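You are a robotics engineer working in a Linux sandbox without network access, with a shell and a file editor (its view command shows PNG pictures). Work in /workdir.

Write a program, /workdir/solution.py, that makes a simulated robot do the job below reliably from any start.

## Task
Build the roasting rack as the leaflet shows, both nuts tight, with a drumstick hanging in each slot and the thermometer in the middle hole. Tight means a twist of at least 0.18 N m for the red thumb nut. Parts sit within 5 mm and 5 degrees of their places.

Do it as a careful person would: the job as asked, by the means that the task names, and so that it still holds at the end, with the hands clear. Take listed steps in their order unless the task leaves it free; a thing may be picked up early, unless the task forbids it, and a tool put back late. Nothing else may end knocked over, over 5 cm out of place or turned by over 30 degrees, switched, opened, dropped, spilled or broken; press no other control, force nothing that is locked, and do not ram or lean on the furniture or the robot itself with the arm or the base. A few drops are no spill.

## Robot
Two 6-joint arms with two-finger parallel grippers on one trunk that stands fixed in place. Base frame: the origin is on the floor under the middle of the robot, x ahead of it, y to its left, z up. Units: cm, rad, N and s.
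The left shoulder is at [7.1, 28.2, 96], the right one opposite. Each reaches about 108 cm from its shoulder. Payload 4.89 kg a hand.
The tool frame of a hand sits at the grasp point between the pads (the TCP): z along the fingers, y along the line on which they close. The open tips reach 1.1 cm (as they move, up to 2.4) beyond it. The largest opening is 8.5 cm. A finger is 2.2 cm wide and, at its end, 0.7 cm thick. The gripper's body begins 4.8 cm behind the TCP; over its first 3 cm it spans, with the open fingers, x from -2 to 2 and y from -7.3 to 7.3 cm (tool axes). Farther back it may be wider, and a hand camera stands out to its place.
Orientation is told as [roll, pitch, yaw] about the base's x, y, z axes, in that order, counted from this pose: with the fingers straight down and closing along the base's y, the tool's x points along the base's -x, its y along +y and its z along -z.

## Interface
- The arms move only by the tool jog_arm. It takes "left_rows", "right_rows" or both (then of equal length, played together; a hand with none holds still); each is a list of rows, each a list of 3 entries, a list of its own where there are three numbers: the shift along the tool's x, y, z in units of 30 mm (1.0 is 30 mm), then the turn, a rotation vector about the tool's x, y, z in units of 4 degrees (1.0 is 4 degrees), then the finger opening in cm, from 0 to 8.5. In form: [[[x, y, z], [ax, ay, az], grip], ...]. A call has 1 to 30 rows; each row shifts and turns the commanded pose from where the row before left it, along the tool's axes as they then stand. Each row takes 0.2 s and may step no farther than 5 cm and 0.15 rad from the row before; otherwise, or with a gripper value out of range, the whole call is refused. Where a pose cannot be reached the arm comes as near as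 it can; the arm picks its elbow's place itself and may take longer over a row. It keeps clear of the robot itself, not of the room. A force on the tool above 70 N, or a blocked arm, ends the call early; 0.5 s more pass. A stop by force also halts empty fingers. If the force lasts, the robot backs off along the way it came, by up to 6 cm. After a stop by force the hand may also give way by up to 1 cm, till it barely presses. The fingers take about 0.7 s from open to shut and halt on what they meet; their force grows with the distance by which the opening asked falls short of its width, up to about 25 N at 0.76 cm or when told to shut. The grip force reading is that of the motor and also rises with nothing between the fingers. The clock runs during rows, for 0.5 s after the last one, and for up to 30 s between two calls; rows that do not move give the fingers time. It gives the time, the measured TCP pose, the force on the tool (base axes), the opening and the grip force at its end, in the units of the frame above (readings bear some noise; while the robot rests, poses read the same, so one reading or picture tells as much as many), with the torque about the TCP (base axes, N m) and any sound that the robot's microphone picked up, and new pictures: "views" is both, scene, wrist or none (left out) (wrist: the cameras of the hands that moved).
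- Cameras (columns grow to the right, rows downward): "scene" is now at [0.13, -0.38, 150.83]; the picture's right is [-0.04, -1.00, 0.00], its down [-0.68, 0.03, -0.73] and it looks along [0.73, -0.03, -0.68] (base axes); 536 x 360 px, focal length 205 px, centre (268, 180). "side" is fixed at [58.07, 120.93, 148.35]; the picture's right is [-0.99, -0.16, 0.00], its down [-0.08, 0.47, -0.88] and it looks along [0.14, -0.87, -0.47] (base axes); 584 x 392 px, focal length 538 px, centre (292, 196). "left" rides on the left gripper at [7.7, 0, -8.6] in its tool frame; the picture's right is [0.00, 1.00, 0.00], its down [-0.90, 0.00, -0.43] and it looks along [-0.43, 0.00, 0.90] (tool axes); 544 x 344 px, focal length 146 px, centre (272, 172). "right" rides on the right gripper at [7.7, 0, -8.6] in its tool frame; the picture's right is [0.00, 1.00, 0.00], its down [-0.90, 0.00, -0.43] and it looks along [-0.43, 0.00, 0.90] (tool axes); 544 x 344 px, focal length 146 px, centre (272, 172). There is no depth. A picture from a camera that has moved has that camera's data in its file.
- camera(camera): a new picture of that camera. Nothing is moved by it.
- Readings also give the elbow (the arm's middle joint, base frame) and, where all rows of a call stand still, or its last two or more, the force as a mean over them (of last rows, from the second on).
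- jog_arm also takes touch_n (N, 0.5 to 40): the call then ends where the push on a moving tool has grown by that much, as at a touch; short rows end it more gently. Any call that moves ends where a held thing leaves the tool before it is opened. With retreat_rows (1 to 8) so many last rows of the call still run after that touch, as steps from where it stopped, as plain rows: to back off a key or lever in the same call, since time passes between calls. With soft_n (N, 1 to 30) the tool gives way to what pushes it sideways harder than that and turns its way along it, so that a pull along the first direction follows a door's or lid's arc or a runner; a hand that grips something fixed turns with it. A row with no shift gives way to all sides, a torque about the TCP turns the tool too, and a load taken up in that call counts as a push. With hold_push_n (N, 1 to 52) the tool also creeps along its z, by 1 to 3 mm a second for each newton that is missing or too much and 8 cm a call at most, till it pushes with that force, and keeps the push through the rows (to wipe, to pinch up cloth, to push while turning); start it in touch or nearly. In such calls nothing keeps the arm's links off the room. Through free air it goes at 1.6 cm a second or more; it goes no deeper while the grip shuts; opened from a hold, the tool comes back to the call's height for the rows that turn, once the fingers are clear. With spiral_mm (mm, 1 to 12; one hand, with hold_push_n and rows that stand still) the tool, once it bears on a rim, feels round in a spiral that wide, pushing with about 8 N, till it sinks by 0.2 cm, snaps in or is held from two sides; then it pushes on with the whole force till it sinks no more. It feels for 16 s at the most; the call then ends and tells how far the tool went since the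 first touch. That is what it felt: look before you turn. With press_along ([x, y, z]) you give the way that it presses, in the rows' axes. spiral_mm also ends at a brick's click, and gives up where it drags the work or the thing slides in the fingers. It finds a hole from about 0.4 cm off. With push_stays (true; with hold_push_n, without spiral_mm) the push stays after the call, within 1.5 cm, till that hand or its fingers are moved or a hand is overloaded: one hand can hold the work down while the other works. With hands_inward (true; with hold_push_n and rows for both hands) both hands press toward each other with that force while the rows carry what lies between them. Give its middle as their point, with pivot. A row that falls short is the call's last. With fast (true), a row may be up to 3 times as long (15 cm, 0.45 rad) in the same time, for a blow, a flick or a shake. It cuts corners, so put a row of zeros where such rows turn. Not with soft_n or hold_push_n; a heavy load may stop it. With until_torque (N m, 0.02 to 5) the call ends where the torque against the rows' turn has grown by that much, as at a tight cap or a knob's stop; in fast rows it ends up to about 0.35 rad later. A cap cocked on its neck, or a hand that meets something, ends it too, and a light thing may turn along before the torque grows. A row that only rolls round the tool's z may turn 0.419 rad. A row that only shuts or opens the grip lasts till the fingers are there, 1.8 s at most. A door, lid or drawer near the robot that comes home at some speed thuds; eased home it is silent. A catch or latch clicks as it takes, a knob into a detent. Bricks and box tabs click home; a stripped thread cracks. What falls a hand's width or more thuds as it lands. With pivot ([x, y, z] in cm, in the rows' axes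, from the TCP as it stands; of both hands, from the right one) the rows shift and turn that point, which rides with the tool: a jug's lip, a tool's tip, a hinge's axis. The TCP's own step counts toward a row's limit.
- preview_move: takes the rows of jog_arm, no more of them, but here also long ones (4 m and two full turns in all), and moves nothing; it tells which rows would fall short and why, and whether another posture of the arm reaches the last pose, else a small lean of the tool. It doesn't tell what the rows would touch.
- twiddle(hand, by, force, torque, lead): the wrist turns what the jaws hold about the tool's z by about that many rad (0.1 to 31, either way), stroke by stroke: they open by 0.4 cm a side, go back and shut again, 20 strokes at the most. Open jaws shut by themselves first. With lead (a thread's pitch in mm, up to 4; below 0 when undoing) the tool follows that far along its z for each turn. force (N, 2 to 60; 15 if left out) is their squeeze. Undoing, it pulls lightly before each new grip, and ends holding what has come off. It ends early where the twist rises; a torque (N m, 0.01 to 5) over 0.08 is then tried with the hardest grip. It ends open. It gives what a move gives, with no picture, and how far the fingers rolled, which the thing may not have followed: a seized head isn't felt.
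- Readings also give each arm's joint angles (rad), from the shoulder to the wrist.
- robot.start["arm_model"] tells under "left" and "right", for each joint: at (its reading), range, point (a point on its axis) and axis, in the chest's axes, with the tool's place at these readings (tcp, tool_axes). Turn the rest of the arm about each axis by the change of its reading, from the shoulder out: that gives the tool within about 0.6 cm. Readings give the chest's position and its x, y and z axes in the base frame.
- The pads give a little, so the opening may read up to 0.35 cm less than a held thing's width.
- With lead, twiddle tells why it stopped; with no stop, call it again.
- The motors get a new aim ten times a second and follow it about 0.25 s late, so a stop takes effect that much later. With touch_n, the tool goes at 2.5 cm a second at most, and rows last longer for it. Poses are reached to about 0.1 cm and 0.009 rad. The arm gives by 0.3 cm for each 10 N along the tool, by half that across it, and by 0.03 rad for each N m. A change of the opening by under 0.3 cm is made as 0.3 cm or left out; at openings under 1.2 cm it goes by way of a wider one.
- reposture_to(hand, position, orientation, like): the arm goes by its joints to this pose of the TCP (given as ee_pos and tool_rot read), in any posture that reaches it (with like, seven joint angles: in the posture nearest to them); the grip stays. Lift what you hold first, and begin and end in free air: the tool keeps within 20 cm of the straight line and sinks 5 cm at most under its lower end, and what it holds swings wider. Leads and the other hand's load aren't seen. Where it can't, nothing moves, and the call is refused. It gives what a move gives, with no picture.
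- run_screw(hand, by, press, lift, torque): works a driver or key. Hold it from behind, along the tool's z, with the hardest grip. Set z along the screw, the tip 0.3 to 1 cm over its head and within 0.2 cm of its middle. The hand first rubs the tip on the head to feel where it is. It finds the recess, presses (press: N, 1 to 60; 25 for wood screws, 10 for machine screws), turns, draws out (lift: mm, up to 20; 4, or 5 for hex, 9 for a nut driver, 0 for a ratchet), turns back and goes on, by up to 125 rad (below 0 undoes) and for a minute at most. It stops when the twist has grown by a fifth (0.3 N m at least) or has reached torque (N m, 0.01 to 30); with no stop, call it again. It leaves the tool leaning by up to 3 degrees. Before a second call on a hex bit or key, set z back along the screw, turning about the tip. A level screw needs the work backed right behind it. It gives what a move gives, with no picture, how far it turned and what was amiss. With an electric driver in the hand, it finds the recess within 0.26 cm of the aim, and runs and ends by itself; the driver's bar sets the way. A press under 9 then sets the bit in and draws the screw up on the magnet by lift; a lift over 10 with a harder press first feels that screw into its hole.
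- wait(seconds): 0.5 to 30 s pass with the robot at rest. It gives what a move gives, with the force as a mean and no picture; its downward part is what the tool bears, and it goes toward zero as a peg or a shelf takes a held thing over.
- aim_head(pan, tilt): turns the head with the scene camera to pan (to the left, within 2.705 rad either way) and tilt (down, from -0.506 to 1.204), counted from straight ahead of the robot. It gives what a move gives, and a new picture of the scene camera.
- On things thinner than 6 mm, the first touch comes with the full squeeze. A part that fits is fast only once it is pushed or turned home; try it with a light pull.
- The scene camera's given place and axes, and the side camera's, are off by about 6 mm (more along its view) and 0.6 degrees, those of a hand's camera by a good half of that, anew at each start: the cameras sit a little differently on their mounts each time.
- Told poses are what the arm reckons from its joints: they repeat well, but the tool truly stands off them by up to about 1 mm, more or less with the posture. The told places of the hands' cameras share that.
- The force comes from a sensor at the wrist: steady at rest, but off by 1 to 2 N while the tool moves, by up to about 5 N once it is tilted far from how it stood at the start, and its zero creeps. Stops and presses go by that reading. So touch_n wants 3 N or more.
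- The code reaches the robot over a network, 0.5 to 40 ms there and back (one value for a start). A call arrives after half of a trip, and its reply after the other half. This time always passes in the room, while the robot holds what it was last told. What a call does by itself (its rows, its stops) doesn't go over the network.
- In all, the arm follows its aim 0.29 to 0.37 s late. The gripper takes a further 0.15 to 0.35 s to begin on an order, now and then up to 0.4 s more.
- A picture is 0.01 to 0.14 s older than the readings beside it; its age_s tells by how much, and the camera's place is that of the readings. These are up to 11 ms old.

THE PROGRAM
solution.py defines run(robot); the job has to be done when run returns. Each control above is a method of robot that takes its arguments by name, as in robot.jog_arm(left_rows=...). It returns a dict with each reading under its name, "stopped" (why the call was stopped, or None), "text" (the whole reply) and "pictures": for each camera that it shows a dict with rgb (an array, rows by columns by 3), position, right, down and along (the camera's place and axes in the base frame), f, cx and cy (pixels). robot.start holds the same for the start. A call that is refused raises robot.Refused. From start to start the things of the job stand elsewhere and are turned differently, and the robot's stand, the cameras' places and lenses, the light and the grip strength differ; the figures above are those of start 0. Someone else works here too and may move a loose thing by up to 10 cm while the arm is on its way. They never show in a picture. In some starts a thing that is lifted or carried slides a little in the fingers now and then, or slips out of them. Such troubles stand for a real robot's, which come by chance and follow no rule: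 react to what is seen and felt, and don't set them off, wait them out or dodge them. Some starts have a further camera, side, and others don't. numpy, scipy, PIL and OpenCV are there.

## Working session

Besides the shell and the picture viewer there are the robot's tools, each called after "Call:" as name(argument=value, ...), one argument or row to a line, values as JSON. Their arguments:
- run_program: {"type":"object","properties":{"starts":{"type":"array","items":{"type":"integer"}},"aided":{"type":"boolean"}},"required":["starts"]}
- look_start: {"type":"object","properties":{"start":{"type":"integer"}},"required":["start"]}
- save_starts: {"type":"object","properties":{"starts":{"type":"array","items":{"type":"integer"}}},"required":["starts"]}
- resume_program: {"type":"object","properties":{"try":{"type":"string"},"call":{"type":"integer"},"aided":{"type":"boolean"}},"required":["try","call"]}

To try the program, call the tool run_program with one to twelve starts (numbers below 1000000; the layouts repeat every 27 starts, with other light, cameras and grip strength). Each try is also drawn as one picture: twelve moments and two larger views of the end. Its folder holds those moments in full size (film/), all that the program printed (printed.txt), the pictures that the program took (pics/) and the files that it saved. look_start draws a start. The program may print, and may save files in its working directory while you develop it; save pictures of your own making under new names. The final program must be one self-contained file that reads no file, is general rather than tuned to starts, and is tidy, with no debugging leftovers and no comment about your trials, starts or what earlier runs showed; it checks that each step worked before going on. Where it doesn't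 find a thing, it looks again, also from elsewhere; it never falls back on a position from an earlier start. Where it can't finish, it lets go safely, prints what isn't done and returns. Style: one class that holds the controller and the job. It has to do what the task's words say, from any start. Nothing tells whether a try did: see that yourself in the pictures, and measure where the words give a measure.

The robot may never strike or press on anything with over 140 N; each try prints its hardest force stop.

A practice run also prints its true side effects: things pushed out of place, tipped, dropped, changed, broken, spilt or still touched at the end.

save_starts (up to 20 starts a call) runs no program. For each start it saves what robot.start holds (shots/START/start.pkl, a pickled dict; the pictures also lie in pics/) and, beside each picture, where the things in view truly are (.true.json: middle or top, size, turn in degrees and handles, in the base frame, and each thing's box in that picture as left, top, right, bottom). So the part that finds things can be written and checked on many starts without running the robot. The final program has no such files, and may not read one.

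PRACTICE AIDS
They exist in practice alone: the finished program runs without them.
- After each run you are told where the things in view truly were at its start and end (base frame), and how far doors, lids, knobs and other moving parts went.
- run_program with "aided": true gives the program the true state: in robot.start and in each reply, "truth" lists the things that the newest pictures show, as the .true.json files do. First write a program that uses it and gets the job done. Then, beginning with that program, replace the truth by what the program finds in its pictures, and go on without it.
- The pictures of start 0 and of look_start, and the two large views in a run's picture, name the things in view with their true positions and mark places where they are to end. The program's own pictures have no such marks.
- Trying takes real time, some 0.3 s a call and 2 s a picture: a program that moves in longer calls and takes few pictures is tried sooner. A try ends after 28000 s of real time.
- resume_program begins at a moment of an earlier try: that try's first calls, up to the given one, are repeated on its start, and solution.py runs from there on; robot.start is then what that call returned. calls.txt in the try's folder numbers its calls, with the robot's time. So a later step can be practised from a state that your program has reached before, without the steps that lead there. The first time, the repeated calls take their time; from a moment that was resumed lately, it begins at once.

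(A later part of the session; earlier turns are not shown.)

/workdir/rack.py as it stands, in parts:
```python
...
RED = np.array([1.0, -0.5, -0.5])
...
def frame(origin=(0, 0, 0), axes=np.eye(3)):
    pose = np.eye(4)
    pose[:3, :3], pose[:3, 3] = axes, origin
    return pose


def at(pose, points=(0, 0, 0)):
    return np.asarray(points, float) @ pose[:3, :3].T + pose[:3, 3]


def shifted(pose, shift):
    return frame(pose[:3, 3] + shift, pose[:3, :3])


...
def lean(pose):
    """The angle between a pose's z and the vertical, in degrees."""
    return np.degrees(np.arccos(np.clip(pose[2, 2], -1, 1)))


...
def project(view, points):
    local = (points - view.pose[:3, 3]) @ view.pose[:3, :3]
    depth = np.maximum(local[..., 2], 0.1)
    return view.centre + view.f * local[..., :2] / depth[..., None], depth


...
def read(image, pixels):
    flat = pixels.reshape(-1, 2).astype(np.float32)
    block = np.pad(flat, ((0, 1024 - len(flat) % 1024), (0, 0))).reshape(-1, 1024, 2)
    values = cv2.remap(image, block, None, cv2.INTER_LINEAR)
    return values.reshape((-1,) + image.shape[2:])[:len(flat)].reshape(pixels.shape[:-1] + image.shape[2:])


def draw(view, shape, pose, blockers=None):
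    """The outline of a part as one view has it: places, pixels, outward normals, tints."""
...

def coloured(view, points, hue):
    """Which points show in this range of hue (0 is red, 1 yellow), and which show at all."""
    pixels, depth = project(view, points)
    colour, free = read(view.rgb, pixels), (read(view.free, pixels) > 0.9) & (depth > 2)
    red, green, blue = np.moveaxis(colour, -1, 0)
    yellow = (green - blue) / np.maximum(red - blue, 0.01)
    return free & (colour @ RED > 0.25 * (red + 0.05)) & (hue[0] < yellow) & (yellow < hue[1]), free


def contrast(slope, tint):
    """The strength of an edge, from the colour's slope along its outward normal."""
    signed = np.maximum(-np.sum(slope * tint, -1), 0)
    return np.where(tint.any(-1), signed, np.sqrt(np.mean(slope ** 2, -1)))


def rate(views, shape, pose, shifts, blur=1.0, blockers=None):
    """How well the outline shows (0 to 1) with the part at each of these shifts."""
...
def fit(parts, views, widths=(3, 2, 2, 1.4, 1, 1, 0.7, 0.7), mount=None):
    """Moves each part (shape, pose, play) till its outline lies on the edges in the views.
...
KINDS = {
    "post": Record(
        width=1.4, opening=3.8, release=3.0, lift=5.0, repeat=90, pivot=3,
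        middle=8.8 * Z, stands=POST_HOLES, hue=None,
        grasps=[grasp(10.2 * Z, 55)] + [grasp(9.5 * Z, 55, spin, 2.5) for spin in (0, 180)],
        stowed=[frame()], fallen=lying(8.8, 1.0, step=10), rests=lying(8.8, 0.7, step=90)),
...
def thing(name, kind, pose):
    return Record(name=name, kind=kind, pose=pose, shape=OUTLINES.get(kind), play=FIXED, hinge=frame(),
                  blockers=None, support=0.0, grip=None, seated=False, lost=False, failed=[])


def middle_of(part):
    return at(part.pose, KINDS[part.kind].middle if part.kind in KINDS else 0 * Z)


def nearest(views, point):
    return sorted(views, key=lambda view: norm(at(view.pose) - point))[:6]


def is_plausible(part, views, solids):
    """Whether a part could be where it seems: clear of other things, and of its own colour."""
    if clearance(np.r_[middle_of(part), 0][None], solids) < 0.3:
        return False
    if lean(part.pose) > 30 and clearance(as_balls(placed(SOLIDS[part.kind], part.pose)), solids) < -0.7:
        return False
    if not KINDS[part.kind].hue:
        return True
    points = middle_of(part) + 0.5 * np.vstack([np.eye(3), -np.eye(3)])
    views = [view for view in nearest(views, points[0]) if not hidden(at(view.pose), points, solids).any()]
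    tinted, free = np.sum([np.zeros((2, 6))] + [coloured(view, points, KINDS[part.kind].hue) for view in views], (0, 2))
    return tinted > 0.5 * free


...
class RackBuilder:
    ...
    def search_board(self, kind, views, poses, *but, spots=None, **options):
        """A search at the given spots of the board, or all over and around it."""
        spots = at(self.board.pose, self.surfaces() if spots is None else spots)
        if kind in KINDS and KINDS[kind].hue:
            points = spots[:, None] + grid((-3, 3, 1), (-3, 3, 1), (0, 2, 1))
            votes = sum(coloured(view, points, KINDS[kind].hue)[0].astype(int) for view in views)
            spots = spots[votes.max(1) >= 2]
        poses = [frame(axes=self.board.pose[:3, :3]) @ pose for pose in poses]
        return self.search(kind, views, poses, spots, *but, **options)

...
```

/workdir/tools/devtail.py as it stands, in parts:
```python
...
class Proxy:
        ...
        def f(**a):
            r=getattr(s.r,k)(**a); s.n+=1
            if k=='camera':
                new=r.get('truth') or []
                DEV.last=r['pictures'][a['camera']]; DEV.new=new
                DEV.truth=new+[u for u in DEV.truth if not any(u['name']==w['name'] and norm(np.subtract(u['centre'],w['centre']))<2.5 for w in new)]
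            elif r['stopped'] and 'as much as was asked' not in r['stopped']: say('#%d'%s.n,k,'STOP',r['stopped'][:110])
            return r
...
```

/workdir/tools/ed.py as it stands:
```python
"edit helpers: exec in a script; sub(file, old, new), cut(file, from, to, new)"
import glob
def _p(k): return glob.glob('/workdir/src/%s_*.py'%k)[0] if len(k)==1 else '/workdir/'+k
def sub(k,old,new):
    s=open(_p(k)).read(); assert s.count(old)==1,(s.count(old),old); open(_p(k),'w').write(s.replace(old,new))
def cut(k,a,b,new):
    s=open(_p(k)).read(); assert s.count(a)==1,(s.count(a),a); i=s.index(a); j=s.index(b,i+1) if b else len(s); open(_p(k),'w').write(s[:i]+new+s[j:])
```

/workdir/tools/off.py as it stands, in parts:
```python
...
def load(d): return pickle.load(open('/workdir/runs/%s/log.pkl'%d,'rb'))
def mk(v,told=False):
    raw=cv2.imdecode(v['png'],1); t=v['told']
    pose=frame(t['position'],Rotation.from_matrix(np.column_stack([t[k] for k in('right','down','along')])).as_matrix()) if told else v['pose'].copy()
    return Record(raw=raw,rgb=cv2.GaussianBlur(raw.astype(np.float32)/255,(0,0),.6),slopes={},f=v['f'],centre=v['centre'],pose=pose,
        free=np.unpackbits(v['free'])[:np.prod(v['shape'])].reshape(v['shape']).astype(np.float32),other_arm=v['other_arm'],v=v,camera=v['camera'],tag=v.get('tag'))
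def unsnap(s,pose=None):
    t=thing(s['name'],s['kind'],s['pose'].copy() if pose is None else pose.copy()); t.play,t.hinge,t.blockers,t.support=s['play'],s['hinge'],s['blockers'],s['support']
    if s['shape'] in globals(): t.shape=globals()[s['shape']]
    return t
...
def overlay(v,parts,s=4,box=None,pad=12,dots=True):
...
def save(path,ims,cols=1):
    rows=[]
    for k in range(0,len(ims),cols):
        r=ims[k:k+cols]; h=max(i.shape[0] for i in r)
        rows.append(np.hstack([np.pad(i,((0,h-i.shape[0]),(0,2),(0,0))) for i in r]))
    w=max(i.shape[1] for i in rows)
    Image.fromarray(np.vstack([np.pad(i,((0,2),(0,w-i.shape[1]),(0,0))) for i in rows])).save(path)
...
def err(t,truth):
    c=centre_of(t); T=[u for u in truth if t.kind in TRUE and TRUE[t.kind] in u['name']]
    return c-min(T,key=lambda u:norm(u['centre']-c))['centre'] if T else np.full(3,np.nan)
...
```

View /workdir/v/a.png

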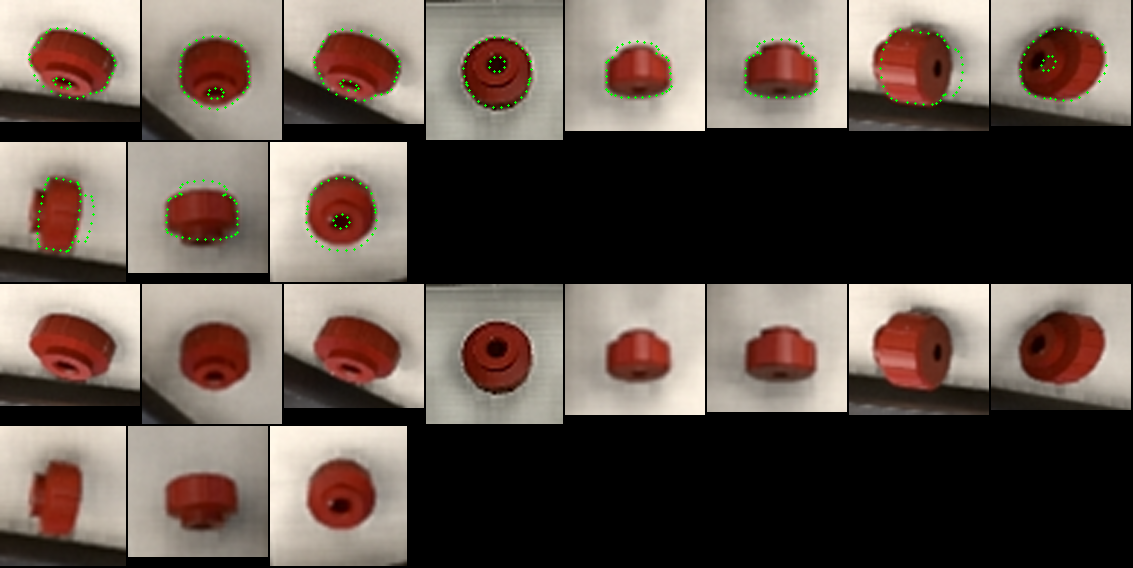

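```bash
cd /workdir && cat > /tmp/e3.py <<'EOF'
exec(open('/workdir/tools/ed.py').read())
cut('d','def coloured(view, points, hue):','def contrast','''def coloured(view, pixels, hue):
    """Which pixels are in this range of hue (0 is red, 1 yellow), and which show the room at all."""
    colour, free = read(view.rgb, pixels), read(view.free, pixels) > 0.9
    red, green, blue = np.moveaxis(colour, -1, 0)
    yellow = (green - blue) / np.maximum(red - blue, 0.01)
    return free & (colour @ RED > 0.25 * (red + 0.05)) & (hue[0] < yellow) & (yellow < hue[1]), free


def filling(views, part, hue):
    """The share of a part's outline that has its colour just inside, and not just outside."""
    agreeing, count = 0, 0
    for view in views:
        _, pixels, normals, tint = draw(view, part.shape, part.pose, part.blockers)
        inside, _ = coloured(view, pixels - 1.5 * normals, hue)
        outside, free = coloured(view, pixels + 1.2 * normals, hue)
        free &= tint[:, 0] > 0
        agreeing, count = agreeing + np.sum(free & inside & ~outside), count + free.sum()
    return agreeing / max(count, 1)


''')
sub('e','[coloured(view, points, KINDS[part.kind].hue) for view in views]','[coloured(view, project(view, points)[0], KINDS[part.kind].hue) for view in views]')
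sub('f','sum(coloured(view, points, KINDS[kind].hue)[0].astype(int) for view in views)','sum(coloured(view, project(view, points)[0], KINDS[kind].hue)[0].astype(int) for view in views)')
EOF
python /tmp/e3.py; cat > /tmp/c.py <<'EOF'
exec(open('/workdir/tools/off.py').read())
H=KINDS['nut']
def classes(V,mid,blockers,truth,tag):
    out={}
    for pose in H.stowed+H.fallen:
        t=thing('nut','nut',shifted(pose,mid-at(pose,H.middle))); t.play=(1,1,1,.3,.3,12); t.blockers=blockers; t.hinge=inv(t.pose)@frame(mid); fit([t],V)
        k=(round(lean(pose)),int(round(np.degrees(np.arctan2(t.pose[1,2],t.pose[0,2]))/60))%6*60 if 10<lean(pose)<170 else 0); r=(filling(V,t,H.hue),t.support,norm(err(t,truth)))
        if k not in out or sum(r[:2])>sum(out[k][:2]): out[k]=r
    u=min([u for u in truth if 'nut' in u['name']],key=lambda u:norm(u['centre']-mid))
    print(tag,len(V),'true',u['tilt'],' | '.join('%d/%d f%.2f s%.2f e%.1f'%(*k,*r) for k,r in sorted(out.items(),key=lambda x:-sum(x[1][:2]))[:3]),flush=True)
for d in ['026_start5','028_start5','029_start114','029_start22','029_start8','029_start117','029_start128','029_start113','026_start18']:
    L=load(d)
    for m,e in enumerate(L['log']):
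        for s in e['after']:
            if s['kind']=='nut' and (len(e['views'])==3 or (len(e['views'])>8 and m<12 and d[9:] in('117','128','22','18'))):
                V=[mk(L['views'][i]) for i in e['views']]; mid=at(s['pose'],H.middle); classes(nearest(V,mid),mid,s['blockers'],[u for v in V for u in v.v['truth']],d[9:]+' M%d'%m)
EOF
python /tmp/c.py
```

```text
5 M26 3 true 0 0/0 f0.99 s0.50 e0.1 | 180/0 f0.74 s0.43 e0.5 | 90/180 f0.73 s0.32 e0.2
5 M36 3 true 180 180/0 f0.83 s0.48 e0.1 | 0/0 f0.76 s0.43 e0.6 | 55/180 f0.81 s0.35 e0.5
114 M34 3 true 0 0/0 f0.80 s0.44 e0.2 | 55/60 f0.74 s0.33 e0.1 | 90/180 f0.68 s0.28 e0.5
114 M40 3 true 180 180/0 f0.92 s0.36 e0.1 | 55/180 f0.90 s0.26 e0.4 | 90/180 f0.83 s0.32 e0.3
114 M46 3 true 90 90/120 f0.62 s0.35 e0.1 | 55/180 f0.66 s0.26 e0.5 | 90/300 f0.54 s0.33 e0.5
22 M7 6 true 90 90/180 f0.81 s0.41 e0.1 | 55/180 f0.71 s0.31 e0.1 | 55/0 f0.75 s0.23 e0.2
22 M7 6 true 0 55/180 f0.99 s0.36 e0.3 | 180/0 f0.98 s0.37 e0.4 | 0/0 f0.98 s0.36 e0.1
22 M48 3 true 90 90/60 f0.87 s0.40 e0.1 | 55/120 f0.70 s0.30 e0.3 | 90/240 f0.68 s0.31 e0.4
8 M26 3 true 0 0/0 f0.90 s0.33 e0.2 | 180/0 f0.74 s0.31 e0.5 | 55/60 f0.68 s0.22 e0.2
117 M7 6 true 0 0/0 f0.97 s0.50 e0.1 | 55/0 f0.99 s0.43 e0.4 | 55/180 f0.98 s0.44 e0.4
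117 M7 6 true 0 0/0 f0.99 s0.43 e0.1 | 90/120 f1.00 s0.42 e0.4 | 90/300 f0.99 s0.42 e0.4
128 M7 6 true 0 0/0 f1.00 s0.43 e0.0 | 180/0 f1.00 s0.37 e0.5 | 55/300 f0.99 s0.38 e0.3
128 M7 6 true 0 90/0 f0.95 s0.34 e0.4 | 90/180 f0.93 s0.36 e0.4 | 90/300 f0.93 s0.35 e0.4
113 M35 3 true 90 90/180 f0.57 s0.27 e0.3 | 180/0 f0.55 s0.29 e0.5 | 90/0 f0.55 s0.26 e0.5
18 M7 6 true 0 0/0 f1.00 s0.48 e0.1 | 180/0 f1.00 s0.44 e0.6 | 55/120 f1.00 s0.37 e0.4
18 M7 6 true 90 90/180 f0.83 s0.39 e0.2 | 55/180 f0.83 s0.29 e0.2 | 90/0 f0.68 s0.31 e0.3
```

```bash
cd /workdir && sed -n '/install the left nut/,/install the drumstick/p' runs/029_start113/dev.txt | grep -E "nut [0-9]? ?sup|nut sup|!!!|take|find_|put_down|examine|STOP" | sed 's/  */ /g; s/\[ /[/g; s/ \]/]/g; s/ mv.*//; s/; the commanded.*//' | cut -c1-100 | head -20; grep "S7 nut" runs/029_start113/dev.txt | cut -c1-100; cat > /tmp/c.py <<'EOF'
exec(open('/workdir/tools/off.py').read())
ims=[];im2=[]
for d,m in (('029_start113',35),('029_start114',46),('028_start5',36)):
    L=load(d); e=L['log'][m]; t=unsnap(e['after'][0])
    for i in e['views']:
        v=mk(L['views'][i]); c=project(v,middle_of(t))[0].astype(int); b=(c[0]-20,c[1]-20,c[0]+20,c[1]+20)
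        ims.append(overlay(v,[t],3,b,dots=False)); g=np.stack(np.meshgrid(np.arange(b[0],b[2],1/3),np.arange(b[1],b[3],1/3)),-1)[:120,:120]
        im2.append(np.repeat(coloured(v,g,KINDS['nut'].hue)[0][...,None],3,2).astype(np.uint8)*255)
save('/workdir/v/a.png',ims+im2,9)
EOF
python /tmp/c.py
```

```text
 450.1 #187 take right nut 2
 488.1 M31 nut 2 sup 0.43 at [104.33 -32.97 76.75] lean 89.9/0 E[0.03 0.13 0.55]
 490.0 M32 nut 2 sup 0.35 at [104.35 -32.9 76.74] lean 89.9/0 E[0.05 0.2 0.54]
 497.4 #199 put_down right
 513.7 #205 take left nut 2
 523.6 M33 nut 2 sup 0.21 at [75.44 -12.14 76.25] lean 0.0/90 E[-0.56 0.16 -0.35]
 523.6 #209 find_again nut 2
 557.9 S34 nut sup 0.26 at [76.08 -12.38 76.78] lean 91.9/90 E[0.08 -0.08 0.18]
 557.9 #229 examine nut 2
 577.4 M35 nut 2 sup 0.33 at [75.94 -12.35 76.67] lean 90.7/90 E[-0.06 -0.05 0.07]
 577.4 #239 take left nut 2
 615.0 M36 nut 2 sup 0.33 at [75.95 -12.31 76.67] lean 90.7/90 E[-0.05 -0.01 0.07]
 616.9 M37 nut 2 sup 0.33 at [76.01 -12.34 76.67] lean 90.7/90 E[0.01 -0.04 0.07]
 624.8 #251 put_down left
 643.8 #258 take left nut 2
 647.5 M38 nut 2 sup 0.44 at [75.41 -12. 76.24] lean 0.0/0 E[-0.09 0. 0.04]
 649.4 M39 nut 2 sup 0.44 at [75.35 -11.96 76.24] lean 0.0/0 E[-0.15 0.04 0.04]
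 669.1 M41 nut 2 sup 0.35 at [89.23 14.56 95.69] lean 1.4/2 E[-0.07 0.06 -0.11]
 672.6 M43 nut 2 sup 0.33 at [89.3 14.73 94.77] lean 1.1/2 E[0.1 -0.07 -0.33]
 823.9 #296 twiddle STOP the twist at the wrist rose to the torque asked for
  67.8   S7 nut 1 sup 0.46 at [ 71.29 -25.1   76.27] lean 0.0/0 E[-0.11 -0.    0.07]
  67.8   S7 nut 2 sup 0.36 at [104.28 -33.07  76.75] lean 90.0/0 E[-0.02  0.03  0.55]
```

View /workdir/v/a.png

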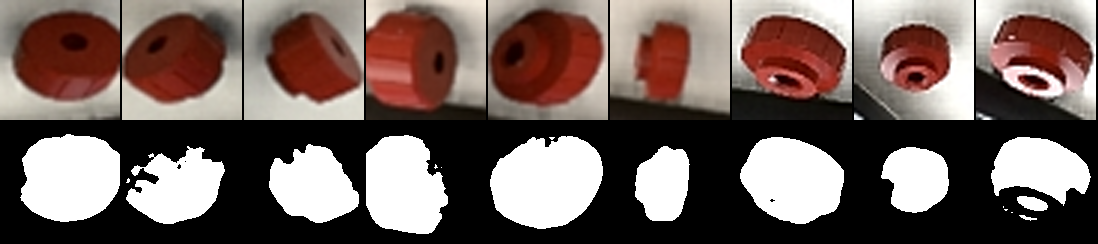

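```bash
cd /workdir && cat > /tmp/c.py <<'EOF'
exec(open('/workdir/tools/off.py').read())
H=KINDS['nut']
def fill2(views,part,a,b):
    ag=n=0
    for view in views:
        _,px,nr,ti=draw(view,part.shape,part.pose,part.blockers)
        i,_=coloured(view,px-a*nr,(-.5,.4)); o,f=coloured(view,px+b*nr,(-.5,.4)); f&=ti[:,0]>0; ag+=np.sum(f&i&~o); n+=f.sum()
    return ag/max(n,1)
def classes(V,mid,blockers,truth,tag):
    C=[]; u=min([u for u in truth if 'nut' in u['name']],key=lambda u:norm(u['centre']-mid))
    for pose in H.stowed+H.fallen:
        t=thing('nut','nut',shifted(pose,mid-at(pose,H.middle))); t.play=(1,1,1,.3,.3,12); t.blockers=blockers; t.hinge=inv(t.pose)@frame(mid); fit([t],V); fit([t],V,(1.4,1,1,.7)); C.append(t)
    ok=[abs(lean(t.pose)-u['tilt'])<10 and norm(err(t,truth))<.32 for t in C]; s='%s true %d'%(tag,u['tilt'])
    for a,b in ((1.5,1.2),(1,1),(.8,1.2),(1,1.6),(.5,1)):
        m=np.array([fill2(V,t,a,b)+t.support for t in C]); s+='  %.2f/%+.2f'%(m[ok].max(),m[ok].max()-m[~np.array(ok)].max()) if any(ok) else ' none'
    print(s,flush=True)
for d in ['026_start5','028_start5','029_start114','029_start22','029_start8','029_start113']:
    L=load(d)
    for m,e in enumerate(L['log']):
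        for s in e['after']:
            if s['kind']=='nut' and len(e['views'])==3:
                V=[mk(L['views'][i]) for i in e['views']]; mid=at(s['pose'],H.middle); classes(V,mid,s['blockers'],[u for v in V for u in v.v['truth']],d[9:]+' M%d'%m)
EOF
python /tmp/c.py
```

```text
5 M26 true 0  1.49/+0.36  1.42/+0.31  1.35/+0.23  1.42/+0.26  1.25/+0.17
5 M36 true 180  1.28/+0.07  1.20/+0.02  1.21/+0.04  1.25/+0.04  1.13/-0.01
114 M34 true 0  1.34/+0.20  1.19/+0.13  1.34/+0.26  1.39/+0.22  1.18/+0.19
114 M40 true 180  1.32/+0.13  1.26/+0.11  1.26/+0.09  1.30/+0.08  1.19/+0.12
114 M46 true 90  1.12/+0.20  0.96/+0.10  0.96/+0.06  1.05/+0.12  0.87/+0.02
22 M48 true 90  1.21/+0.29  1.11/+0.27  1.12/+0.22  1.22/+0.18  1.04/+0.22
8 M26 true 0  1.23/+0.18  1.02/+0.04  0.87/-0.06  1.02/+0.02  0.66/-0.12
113 M35 true 90  1.13/+0.13  1.05/+0.16  1.04/+0.18  1.07/+0.13  0.96/+0.17
```

```bash
cd /workdir && cat > /tmp/c.py <<'EOF'
exec(open('/workdir/tools/off.py').read())
S={}; out={'own':[],'both':[],'letgo':[]}
for d in sorted(glob.glob('runs/02[6-9]_*/log.pkl')):
    d=d.split('/')[1]; L=load(d)
    for m,e in enumerate(L['log']):
        if not e['after']: continue
        s=e['after'][0]
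        if tuple(s['play'][:3])==(.5,.1,.5): S.setdefault(s['kind'],[]).append(round(s['support'],2))
        if s['kind']!='post' or s['play'][2]<.3: continue
        V=[mk(L['views'][i]) for i in e['views']]; truth=[u for v in V for u in v.v['truth']]
        for tag,W in ((('own',V[:1]),('both',V)) if s['play'][1]==.1 else (('letgo',V),)):
            t=unsnap(s,e['before'][0]); fit([t],W); k=np.arange(-7,2.01,.1); sh=k[:,None]*t.pose[:3,2]
            r=rate(W,t.shape,t.pose,sh,blockers=t.blockers); i=r.argmax(); far=abs(k-k[i])>.6
            out[tag].append((d[1:3]+'_'+d[9:],round(k[i]+err(t,truth)[2],1),round(k[i],1),round(r[i]-r[far].max(),3)))
for tag,o in out.items(): print(tag,len(o),'bad',[x for x in o if abs(x[1])>.35][:8],'slid',[x for x in o if abs(x[2])>.8][:4],'margin',np.percentile([x[3] for x in o],[0,10,50]))
for k,v in S.items(): print(k,len(v),sorted(v)[:9])
EOF
python /tmp/c.py | sed 's/np.float64(\([^)]*\))/\1/g'
```

```text
own 89 bad [('26_14', -2.0, -2.3, 0.013), ('26_14', -1.0, -0.9, 0.018), ('26_2', -0.6, -0.8, 0.057), ('26_3', -1.0, -0.9, 0.004), ('26_3', -1.0, -1.0, 0.017), ('26_5', -2.3, -2.3, 0.009), ('26_5', -0.8, -0.7, 0.017), ('27_3', -1.9, -1.8, 0.054)] slid [('26_14', -2.0, -2.3, 0.013), ('26_14', -1.0, -0.9, 0.018), ('26_3', -1.0, -0.9, 0.004), ('26_3', -1.0, -1.0, 0.017)] margin [0.   0.01 0.03]
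both 89 bad [('26_14', -1.4, -1.5, 0.002), ('26_18', -1.7, -1.7, 0.005), ('26_18', -0.8, -0.7, 0.029), ('26_18', -0.9, -0.8, 0.029), ('26_2', -0.7, -0.8, 0.033), ('26_2', -0.9, -0.9, 0.004), ('26_26', -2.0, -1.9, 0.032), ('26_3', -1.0, -0.9, 0.019)] slid [('26_14', -1.4, -1.5, 0.002), ('26_18', -1.7, -1.7, 0.005), ('26_2', -0.9, -0.9, 0.004), ('26_26', -2.0, -1.9, 0.032)] margin [0.   0.01 0.04]
letgo 42 bad [('26_14', 1.5, 1.5, 0.0), ('26_18', 1.7, 1.7, 0.005), ('26_18', 1.8, 1.8, 0.003), ('26_2', 2.0, 1.8, 0.015), ('26_26', 1.5, 1.5, 0.006), ('26_3', 1.7, 1.8, 0.037), ('26_3', -0.4, -0.3, 0.005), ('26_5', 1.2, 1.2, 0.017)] slid [('26_14', 1.5, 1.5, 0.0), ('26_18', 1.7, 1.7, 0.005), ('26_18', 1.8, 1.8, 0.003), ('26_2', 2.0, 1.8, 0.015)] margin [0.   0.01 0.03]
post 89 [0.39, 0.41, 0.41, 0.41, 0.43, 0.43, 0.43, 0.43, 0.44]
rail 44 [0.33, 0.39, 0.39, 0.39, 0.43, 0.43, 0.44, 0.44, 0.45]
nut 77 [0.14, 0.15, 0.15, 0.17, 0.18, 0.19, 0.31, 0.31, 0.33]
drumstick 130 [0.07, 0.14, 0.15, 0.16, 0.16, 0.18, 0.19, 0.19, 0.19]
thermometer 14 [0.34, 0.35, 0.38, 0.39, 0.44, 0.45, 0.45, 0.46, 0.46]
```

```bash
cd /workdir; ls; wc -l src/*
```

```text
__pycache__
dev
dev_collect.py
dev_survey.py
lib.py
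pics
rack.py
runs
shots
solution.py
src
start0
tools
v
  195 src/a_geometry.py
   89 src/b_shapes.py
  120 src/c_parts.py
  157 src/d_vision.py
  124 src/e_handling.py
  794 src/f_job.py
 1479 total
```

```bash
cd /workdir; cat src/a_geometry.py src/b_shapes.py
```

```text
"""Builds the roasting rack: posts, rail, nuts, drumsticks and thermometer.

Parts are found by fitting their outlines to the hand cameras' pictures. One hand carries
a part while the other watches, so that the part and its seat are measured together.
"""
import contextlib
import itertools
from types import SimpleNamespace as Record

import cv2
import numpy as np
from numpy.linalg import inv, norm
from scipy.sparse.csgraph import dijkstra
from scipy.spatial.transform import Rotation

X, Y, Z = np.eye(3)
DOWNWARD = np.diag([-1.0, 1.0, -1.0])
GREY = np.array([0.33, 0.34, 0.33])
RED = np.array([1.0, -0.5, -0.5])


def unit(vector):
    return vector / np.maximum(norm(vector, axis=-1, keepdims=True), 1e-9)


def turn(axis, degrees):
    return Rotation.from_rotvec(np.radians(degrees) * unit(np.asarray(axis, float))).as_matrix()


def frame(origin=(0, 0, 0), axes=np.eye(3)):
    pose = np.eye(4)
    pose[:3, :3], pose[:3, 3] = axes, origin
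    return pose


def at(pose, points=(0, 0, 0)):
    return np.asarray(points, float) @ pose[:3, :3].T + pose[:3, 3]


def shifted(pose, shift):
    return frame(pose[:3, 3] + shift, pose[:3, :3])


def twist(vector):
    return frame(vector[:3], Rotation.from_rotvec(vector[3:]).as_matrix())


def grid(*spans):
    """All points of a grid; each span is (from, to, step) or one value."""
    lines = [np.arange(s[0], s[1] + 1e-6, s[2]) if np.ndim(s) else [float(s)] for s in spans]
    return np.stack(np.meshgrid(*lines, indexing="ij"), -1).reshape(-1, len(spans))


def aim(tilt=0.0, heading=0.0, spin=0.0):
    """Tool axes: fingers down, spun about the vertical, then tilted toward the heading."""
    return turn(Z, heading) @ turn(Y, -tilt) @ turn(Z, spin) @ DOWNWARD


def swing(start, end):
    """The shortest turn from one pose to another, as a rotation vector in the first one's axes."""
    return Rotation.from_matrix(start[:3, :3].T @ end[:3, :3]).as_rotvec()


def between(start, end, step, angle, windings=0):
    """Poses on the straight way from start to end, with whole extra turns about the tool's z."""
    shift, rotation = at(end) - at(start), swing(start, end)
    whole = norm(rotation + 2 * np.pi * windings * Z) + abs(windings) * norm(rotation[:2])
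    count = int(np.ceil(max(norm(shift) / step, whole / angle, 1)))
    share = np.arange(1, count + 1)[:, None] / count
    poses = np.tile(np.eye(4), (count, 1, 1))
    poses[:, :3, 3] = at(start) + share * shift
    turns = Rotation.from_rotvec(share * rotation) * Rotation.from_rotvec(share * 2 * np.pi * windings * Z)
    poses[:, :3, :3] = start[:3, :3] @ turns.as_matrix()
    return poses


def lean(pose):
    """The angle between a pose's z and the vertical, in degrees."""
    return np.degrees(np.arccos(np.clip(pose[2, 2], -1, 1)))


def levelled(pose):
    return frame(at(pose), turn(Z, np.degrees(np.arctan2(-pose[0, 1], pose[1, 1]))))


# Solids are rounded boxes, one to a row: middle, axes, half sizes, radius.

def box(middle, half=(0, 0, 0), radius=0.0):
    return np.r_[middle, np.eye(3).ravel(), half, radius][None]


def placed(solids, pose):
    axes = pose[:3, :3] @ solids[:, 3:12].reshape(-1, 3, 3)
    return np.column_stack([at(pose, solids[:, :3]), axes.reshape(-1, 9), solids[:, 12:]])


def as_solids(balls):
    return np.column_stack([balls[:, :3], np.tile(box((0, 0, 0))[0, 3:15], (len(balls), 1)), balls[:, 3]])


def as_balls(solids):
    balls = []
    for solid in solids:
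        inner = max(solid[12:15].min(), 0.5)
        lines = [np.linspace(-h, h, int(np.ceil(2 * h / 1.3)) + 1) for h in np.maximum(solid[12:15] - inner, 0)]
        points = np.array(list(itertools.product(*lines))) @ solid[3:12].reshape(3, 3).T + solid[:3]
        balls.append(np.column_stack([points, np.full(len(points), solid[15] + inner * solid[12:15].all())]))
    return np.vstack(balls)


def in_solids(points, solids):
    axes = solids[:, 3:12].reshape(-1, 3, 3)
    local = (points @ axes.transpose(1, 0, 2).reshape(3, -1)).reshape(points.shape[:-1] + (-1, 3))
    return local - np.einsum("mi,mij->mj", solids[:, :3], axes)


def clearance(balls, solids):
    """The least distance from a set of balls (middle, radius) to the solids."""
    beyond = np.abs(in_solids(balls[..., :3], solids)) - solids[:, 12:15]
    distance = norm(np.maximum(beyond, 0), axis=-1) + np.minimum(beyond.max(-1), 0) - solids[:, 15]
    return (distance.min(-1) - balls[..., 3]).min(-1)


def hidden(eye, points, solids):
    """Which points the solids hide from the eye."""
    start = in_solids(eye, solids)
    way = in_solids(points + 0.45 * unit(eye - points), solids) - start + 1e-9
    half = solids[:, 12:15] + 0.85 * solids[:, 15:]
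    first, second = (-half - start) / way, (half - start) / way
    enter, leave = np.minimum(first, second).max(-1), np.maximum(first, second).min(-1)
    return ((enter < leave) & (enter < 1) & (enter > 0)).any(-1)


# The robot's build.

SIDE = {"left": 1, "right": -1}
OTHER = {"left": "right", "right": "left"}
UPPER_ARM, FOREARM, WRIST_OFFSET, WRIST_LINK, HAND_LENGTH = 42.5, 39.2, 13.4, 10.0, 24.2
ROLL_LIMIT = 2.94
CAMERA = frame((7.7, 0, -8.6), turn(Y, -25.5) @ turn(Z, 90))


def finger_reach(gap):
    """How far the finger tips stand beyond the TCP."""
    return 2.4 - 1.3 * (gap / 8.5) ** 2.5


def hand_balls(gap):
    inner, tip = gap / 2, finger_reach(gap)
    finger = [(x, inner + 0.35, tip - back, 0.36) for x in (-0.75, 0, 0.75) for back in (0.36, 1.1, 1.9, 2.7, 3.4)]
    finger += [(0, inner + 0.8, tip - back, 0.5) for back in (1.4, 2.3, 3.2)]
    finger += [(0, inner + 2.5, tip - 5.0, 0.9), (0, 4.3 + 0.5 * inner, tip - 6.8, 0.9),
               (0, 5.4 + 0.2 * inner, -7.0, 1.0), (0, 4.0, -8.2, 1.3), (0, 1.5, -6.9, 2.0)]
    finger += [(x, y, z, 0.9) for x in (-1.05, 1.05)
               for y, z in ((inner + 0.9, tip - 4.4), (0.6 * inner + 1.1, tip - 6.2))]
    body = [(0, 0, -z, 4.3) for z in (12, 15, 18, 21, 24, 27)]
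    body += [(-4.6, 0, -9.5, 2.3), (8.2, 0, -9.7, 2.1), (5.3, 0, -11.3, 1.2)]
    return np.vstack([finger, np.multiply(finger, (1, -1, 1, 1)), body])


def posture(hand, poses):
    """For each pose of the tool: the reach to spare, the wrist's roll and balls round the arm."""
    base = np.array([6.0, 42.0 * SIDE[hand], 96.0])
    along = poses[:, :3, 2]
    wrist = poses[:, :3, 3] - HAND_LENGTH * along - base
    bearing = np.arctan2(wrist[:, 1], wrist[:, 0]) + SIDE[hand] * np.arcsin(
        WRIST_OFFSET / np.maximum(norm(wrist[:, :2], axis=1), WRIST_OFFSET))
    ahead = np.stack([np.cos(bearing), np.sin(bearing), 0 * bearing], 1)
    left = np.cross(Z, ahead)
    link = unit(np.cross(along, left))
    hub = wrist - WRIST_LINK * link
    end = hub - left * np.sum(hub * left, 1, keepdims=True)
    span = norm(end, axis=1)
    bend = np.arccos(np.clip((span ** 2 + UPPER_ARM ** 2 - FOREARM ** 2) / (2 * span * UPPER_ARM), -1, 1))
    rise = (np.arctan2(end[:, 2], np.sum(end * ahead, 1)) + bend)[:, None]
    elbow = UPPER_ARM * (np.cos(rise) * ahead + np.sin(rise) * Z)
    inward = -SIDE[hand] * left
    chain = [(wrist, 5.0), ((wrist + hub) / 2, 5.0), (hub, 5.5), ((hub + end) / 2, 5.5), (end, 7.2),
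             (end - 3 * inward, 5.5), (elbow, 7.0), (elbow + 13.8 * inward, 7.0)]
    chain += [(end + k * (elbow - end) / 6, 5.0) for k in range(1, 6)]
    balls = np.stack([np.column_stack([base + p, np.full(len(p), r)]) for p, r in chain], 1)
    spare = np.where(np.abs(np.sum(along * left, 1)) < 0.93, UPPER_ARM + FOREARM - span, -1)
    roll = np.arctan2(np.sum(link * poses[:, :3, 1], 1), -np.sum(link * poses[:, :3, 0], 1))
    return spare, roll, balls


def carried(balls, poses):
    middles = balls[:, :3] @ poses[:, :3, :3].transpose(0, 2, 1) + poses[:, None, :3, 3]
    return np.concatenate([middles, np.broadcast_to(balls[:, 3:], middles.shape[:2] + (1,))], -1)


def sighting(target, axes, distance, right=0.0, up=8.0):
    """The pose of the tool whose camera sees the target from this far, so many degrees off centre."""
    seen = unit(np.array([np.tan(np.radians(right)), -np.tan(np.radians(up)), 1]))
    return frame(target - axes @ at(CAMERA, distance * seen), axes)


# An outline is an array with a row for each sample of an edge: its place, its direction,
# the way outward, and a tint. The tint is the colour in which the inside exceeds the
# outside; zero accepts any contrast.

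def samples(points, along, outward, tint=(0, 0, 0)):
    return np.hstack([np.broadcast_to(np.asarray(a, float), np.shape(points))
                      for a in (points, along, outward, tint)]).reshape(-1, 12)


def line(a, b, outward, step, tint=(0, 0, 0)):
    a, b = np.asarray(a, float), np.asarray(b, float)
    count = max(1, int(round(norm(b - a) / step)))
    share = (np.arange(count)[:, None] + 1.0) / (count + 1.0)
    return samples(a + share * (b - a), unit(b - a), outward, tint)


def circle(centre, radius, count, tint=(0, 0, 0)):
    angle = 2 * np.pi * (np.arange(count) + 0.5) / count
    outward = np.stack([np.cos(angle), np.sin(angle), 0 * angle], 1)
    return samples(centre + radius * outward, np.cross(Z, outward), outward, tint)


def rectangle(half_x, half_y, centre=(0, 0)):
    return np.array([(-1, -1), (1, -1), (1, 1), (-1, 1)]) * (half_x, half_y) + centre


def face(corners, height, step, tint=(0, 0, 0)):
    ring = np.column_stack([corners, np.full(len(corners), height)])
    return np.vstack([line(a, b, unit(np.cross(b - a, Z)), step, tint)
                      for a, b in zip(ring, np.roll(ring, -1, 0))])


def against_background(eye, rim, way):
    """What belongs to the silhouette of an upper (way 1) or lower (way -1) rim."""
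    side_seen = np.sum((eye - rim[:, :3]) * rim[:, 6:9], 1) > 0
    rim[:, 8] = way
    return rim[side_seen != (way * (eye[2] - rim[:, 2]) > 0)]


def prism(eye, corners, low, high, step, upright_step, tint=(0, 0, 0)):
    """The silhouette of an upright prism; its corners run anticlockwise."""
    edges = [against_background(eye, face(corners, z, step, tint), way) for z, way in ((high, 1), (low, -1))]
    ring = np.column_stack([corners, np.zeros(len(corners))])
    normals = unit(np.cross(np.roll(ring, -1, 0) - ring, Z))
    seen = np.sum((eye - ring) * normals, 1) > 0
    for k in np.flatnonzero(seen != np.roll(seen, 1)):
        edges.append(line(ring[k] + low * Z, ring[k] + high * Z, normals[k] + normals[k - 1], upright_step, tint))
    return np.vstack(edges)


def cylinder(eye, radius, low, high, step, tint=(0, 0, 0)):
    """The silhouette of an upright cylinder."""
    count = max(10, int(6.3 * radius / step))
    edges = [against_background(eye, circle(z * Z, radius, count, tint), way) for z, way in ((high, 1), (low, -1))]
    distance = np.hypot(eye[0], eye[1])
    if distance > 1.2 * radius:
        for side in (-1, 1):
            outward = turn(Z, side * np.degrees(np.arccos(radius / distance))) @ unit(eye * (1, 1, 0))
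            edges.append(line(radius * outward + low * Z, radius * outward + high * Z, outward, step, tint))
    return np.vstack(edges)


def beside(eye, outline, radius, height):
    """The samples that show beside a level disc."""
    way = eye - outline[:, :3]
    return outline[norm(outline[:, :2] + way[:, :2] * (height - outline[:, 2:3]) / way[:, 2:], axis=1) > radius]


def lathe(eye, profile, step, tint=(0, 0, 0)):
    """The silhouette of a smooth body of revolution; the profile lists (height, radius)."""
    profile = np.asarray(profile, float)
    length = np.r_[0, np.cumsum(norm(np.diff(profile, axis=0), axis=1))]
    where = np.linspace(0, length[-1], int(length[-1] / 0.05))
    height, radius = (cv2.GaussianBlur(np.interp(where, length, c)[:, None], (1, 0), 0, sigmaY=3,
                                       borderType=cv2.BORDER_REPLICATE)[:, 0] for c in profile.T)
    out, up = unit(np.stack([np.gradient(height), -np.gradient(radius)], 1)).T
    cosine = (out * radius - up * (eye[2] - height)) / (out * np.hypot(eye[0], eye[1]) + 1e-9)
    edges, grazing = [np.zeros((0, 12))], np.abs(cosine) < 1
    for side in (-1, 1):
        angle = np.arctan2(eye[1], eye[0]) + side * np.arccos(cosine[grazing])
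        radial = np.stack([np.cos(angle), np.sin(angle), 0 * angle], 1)
        points = radial * radius[grazing, None] + height[grazing, None] * Z
        normals = radial * out[grazing, None] + up[grazing, None] * Z
        run = np.cumsum(norm(np.diff(points, axis=0, prepend=points[:1]), axis=1))
        keep = np.unique(run // step, return_index=True)[1]
        edges.append(samples(points, unit(np.cross(normals, eye - points)), normals, tint)[keep])
    return np.vstack(edges)
```

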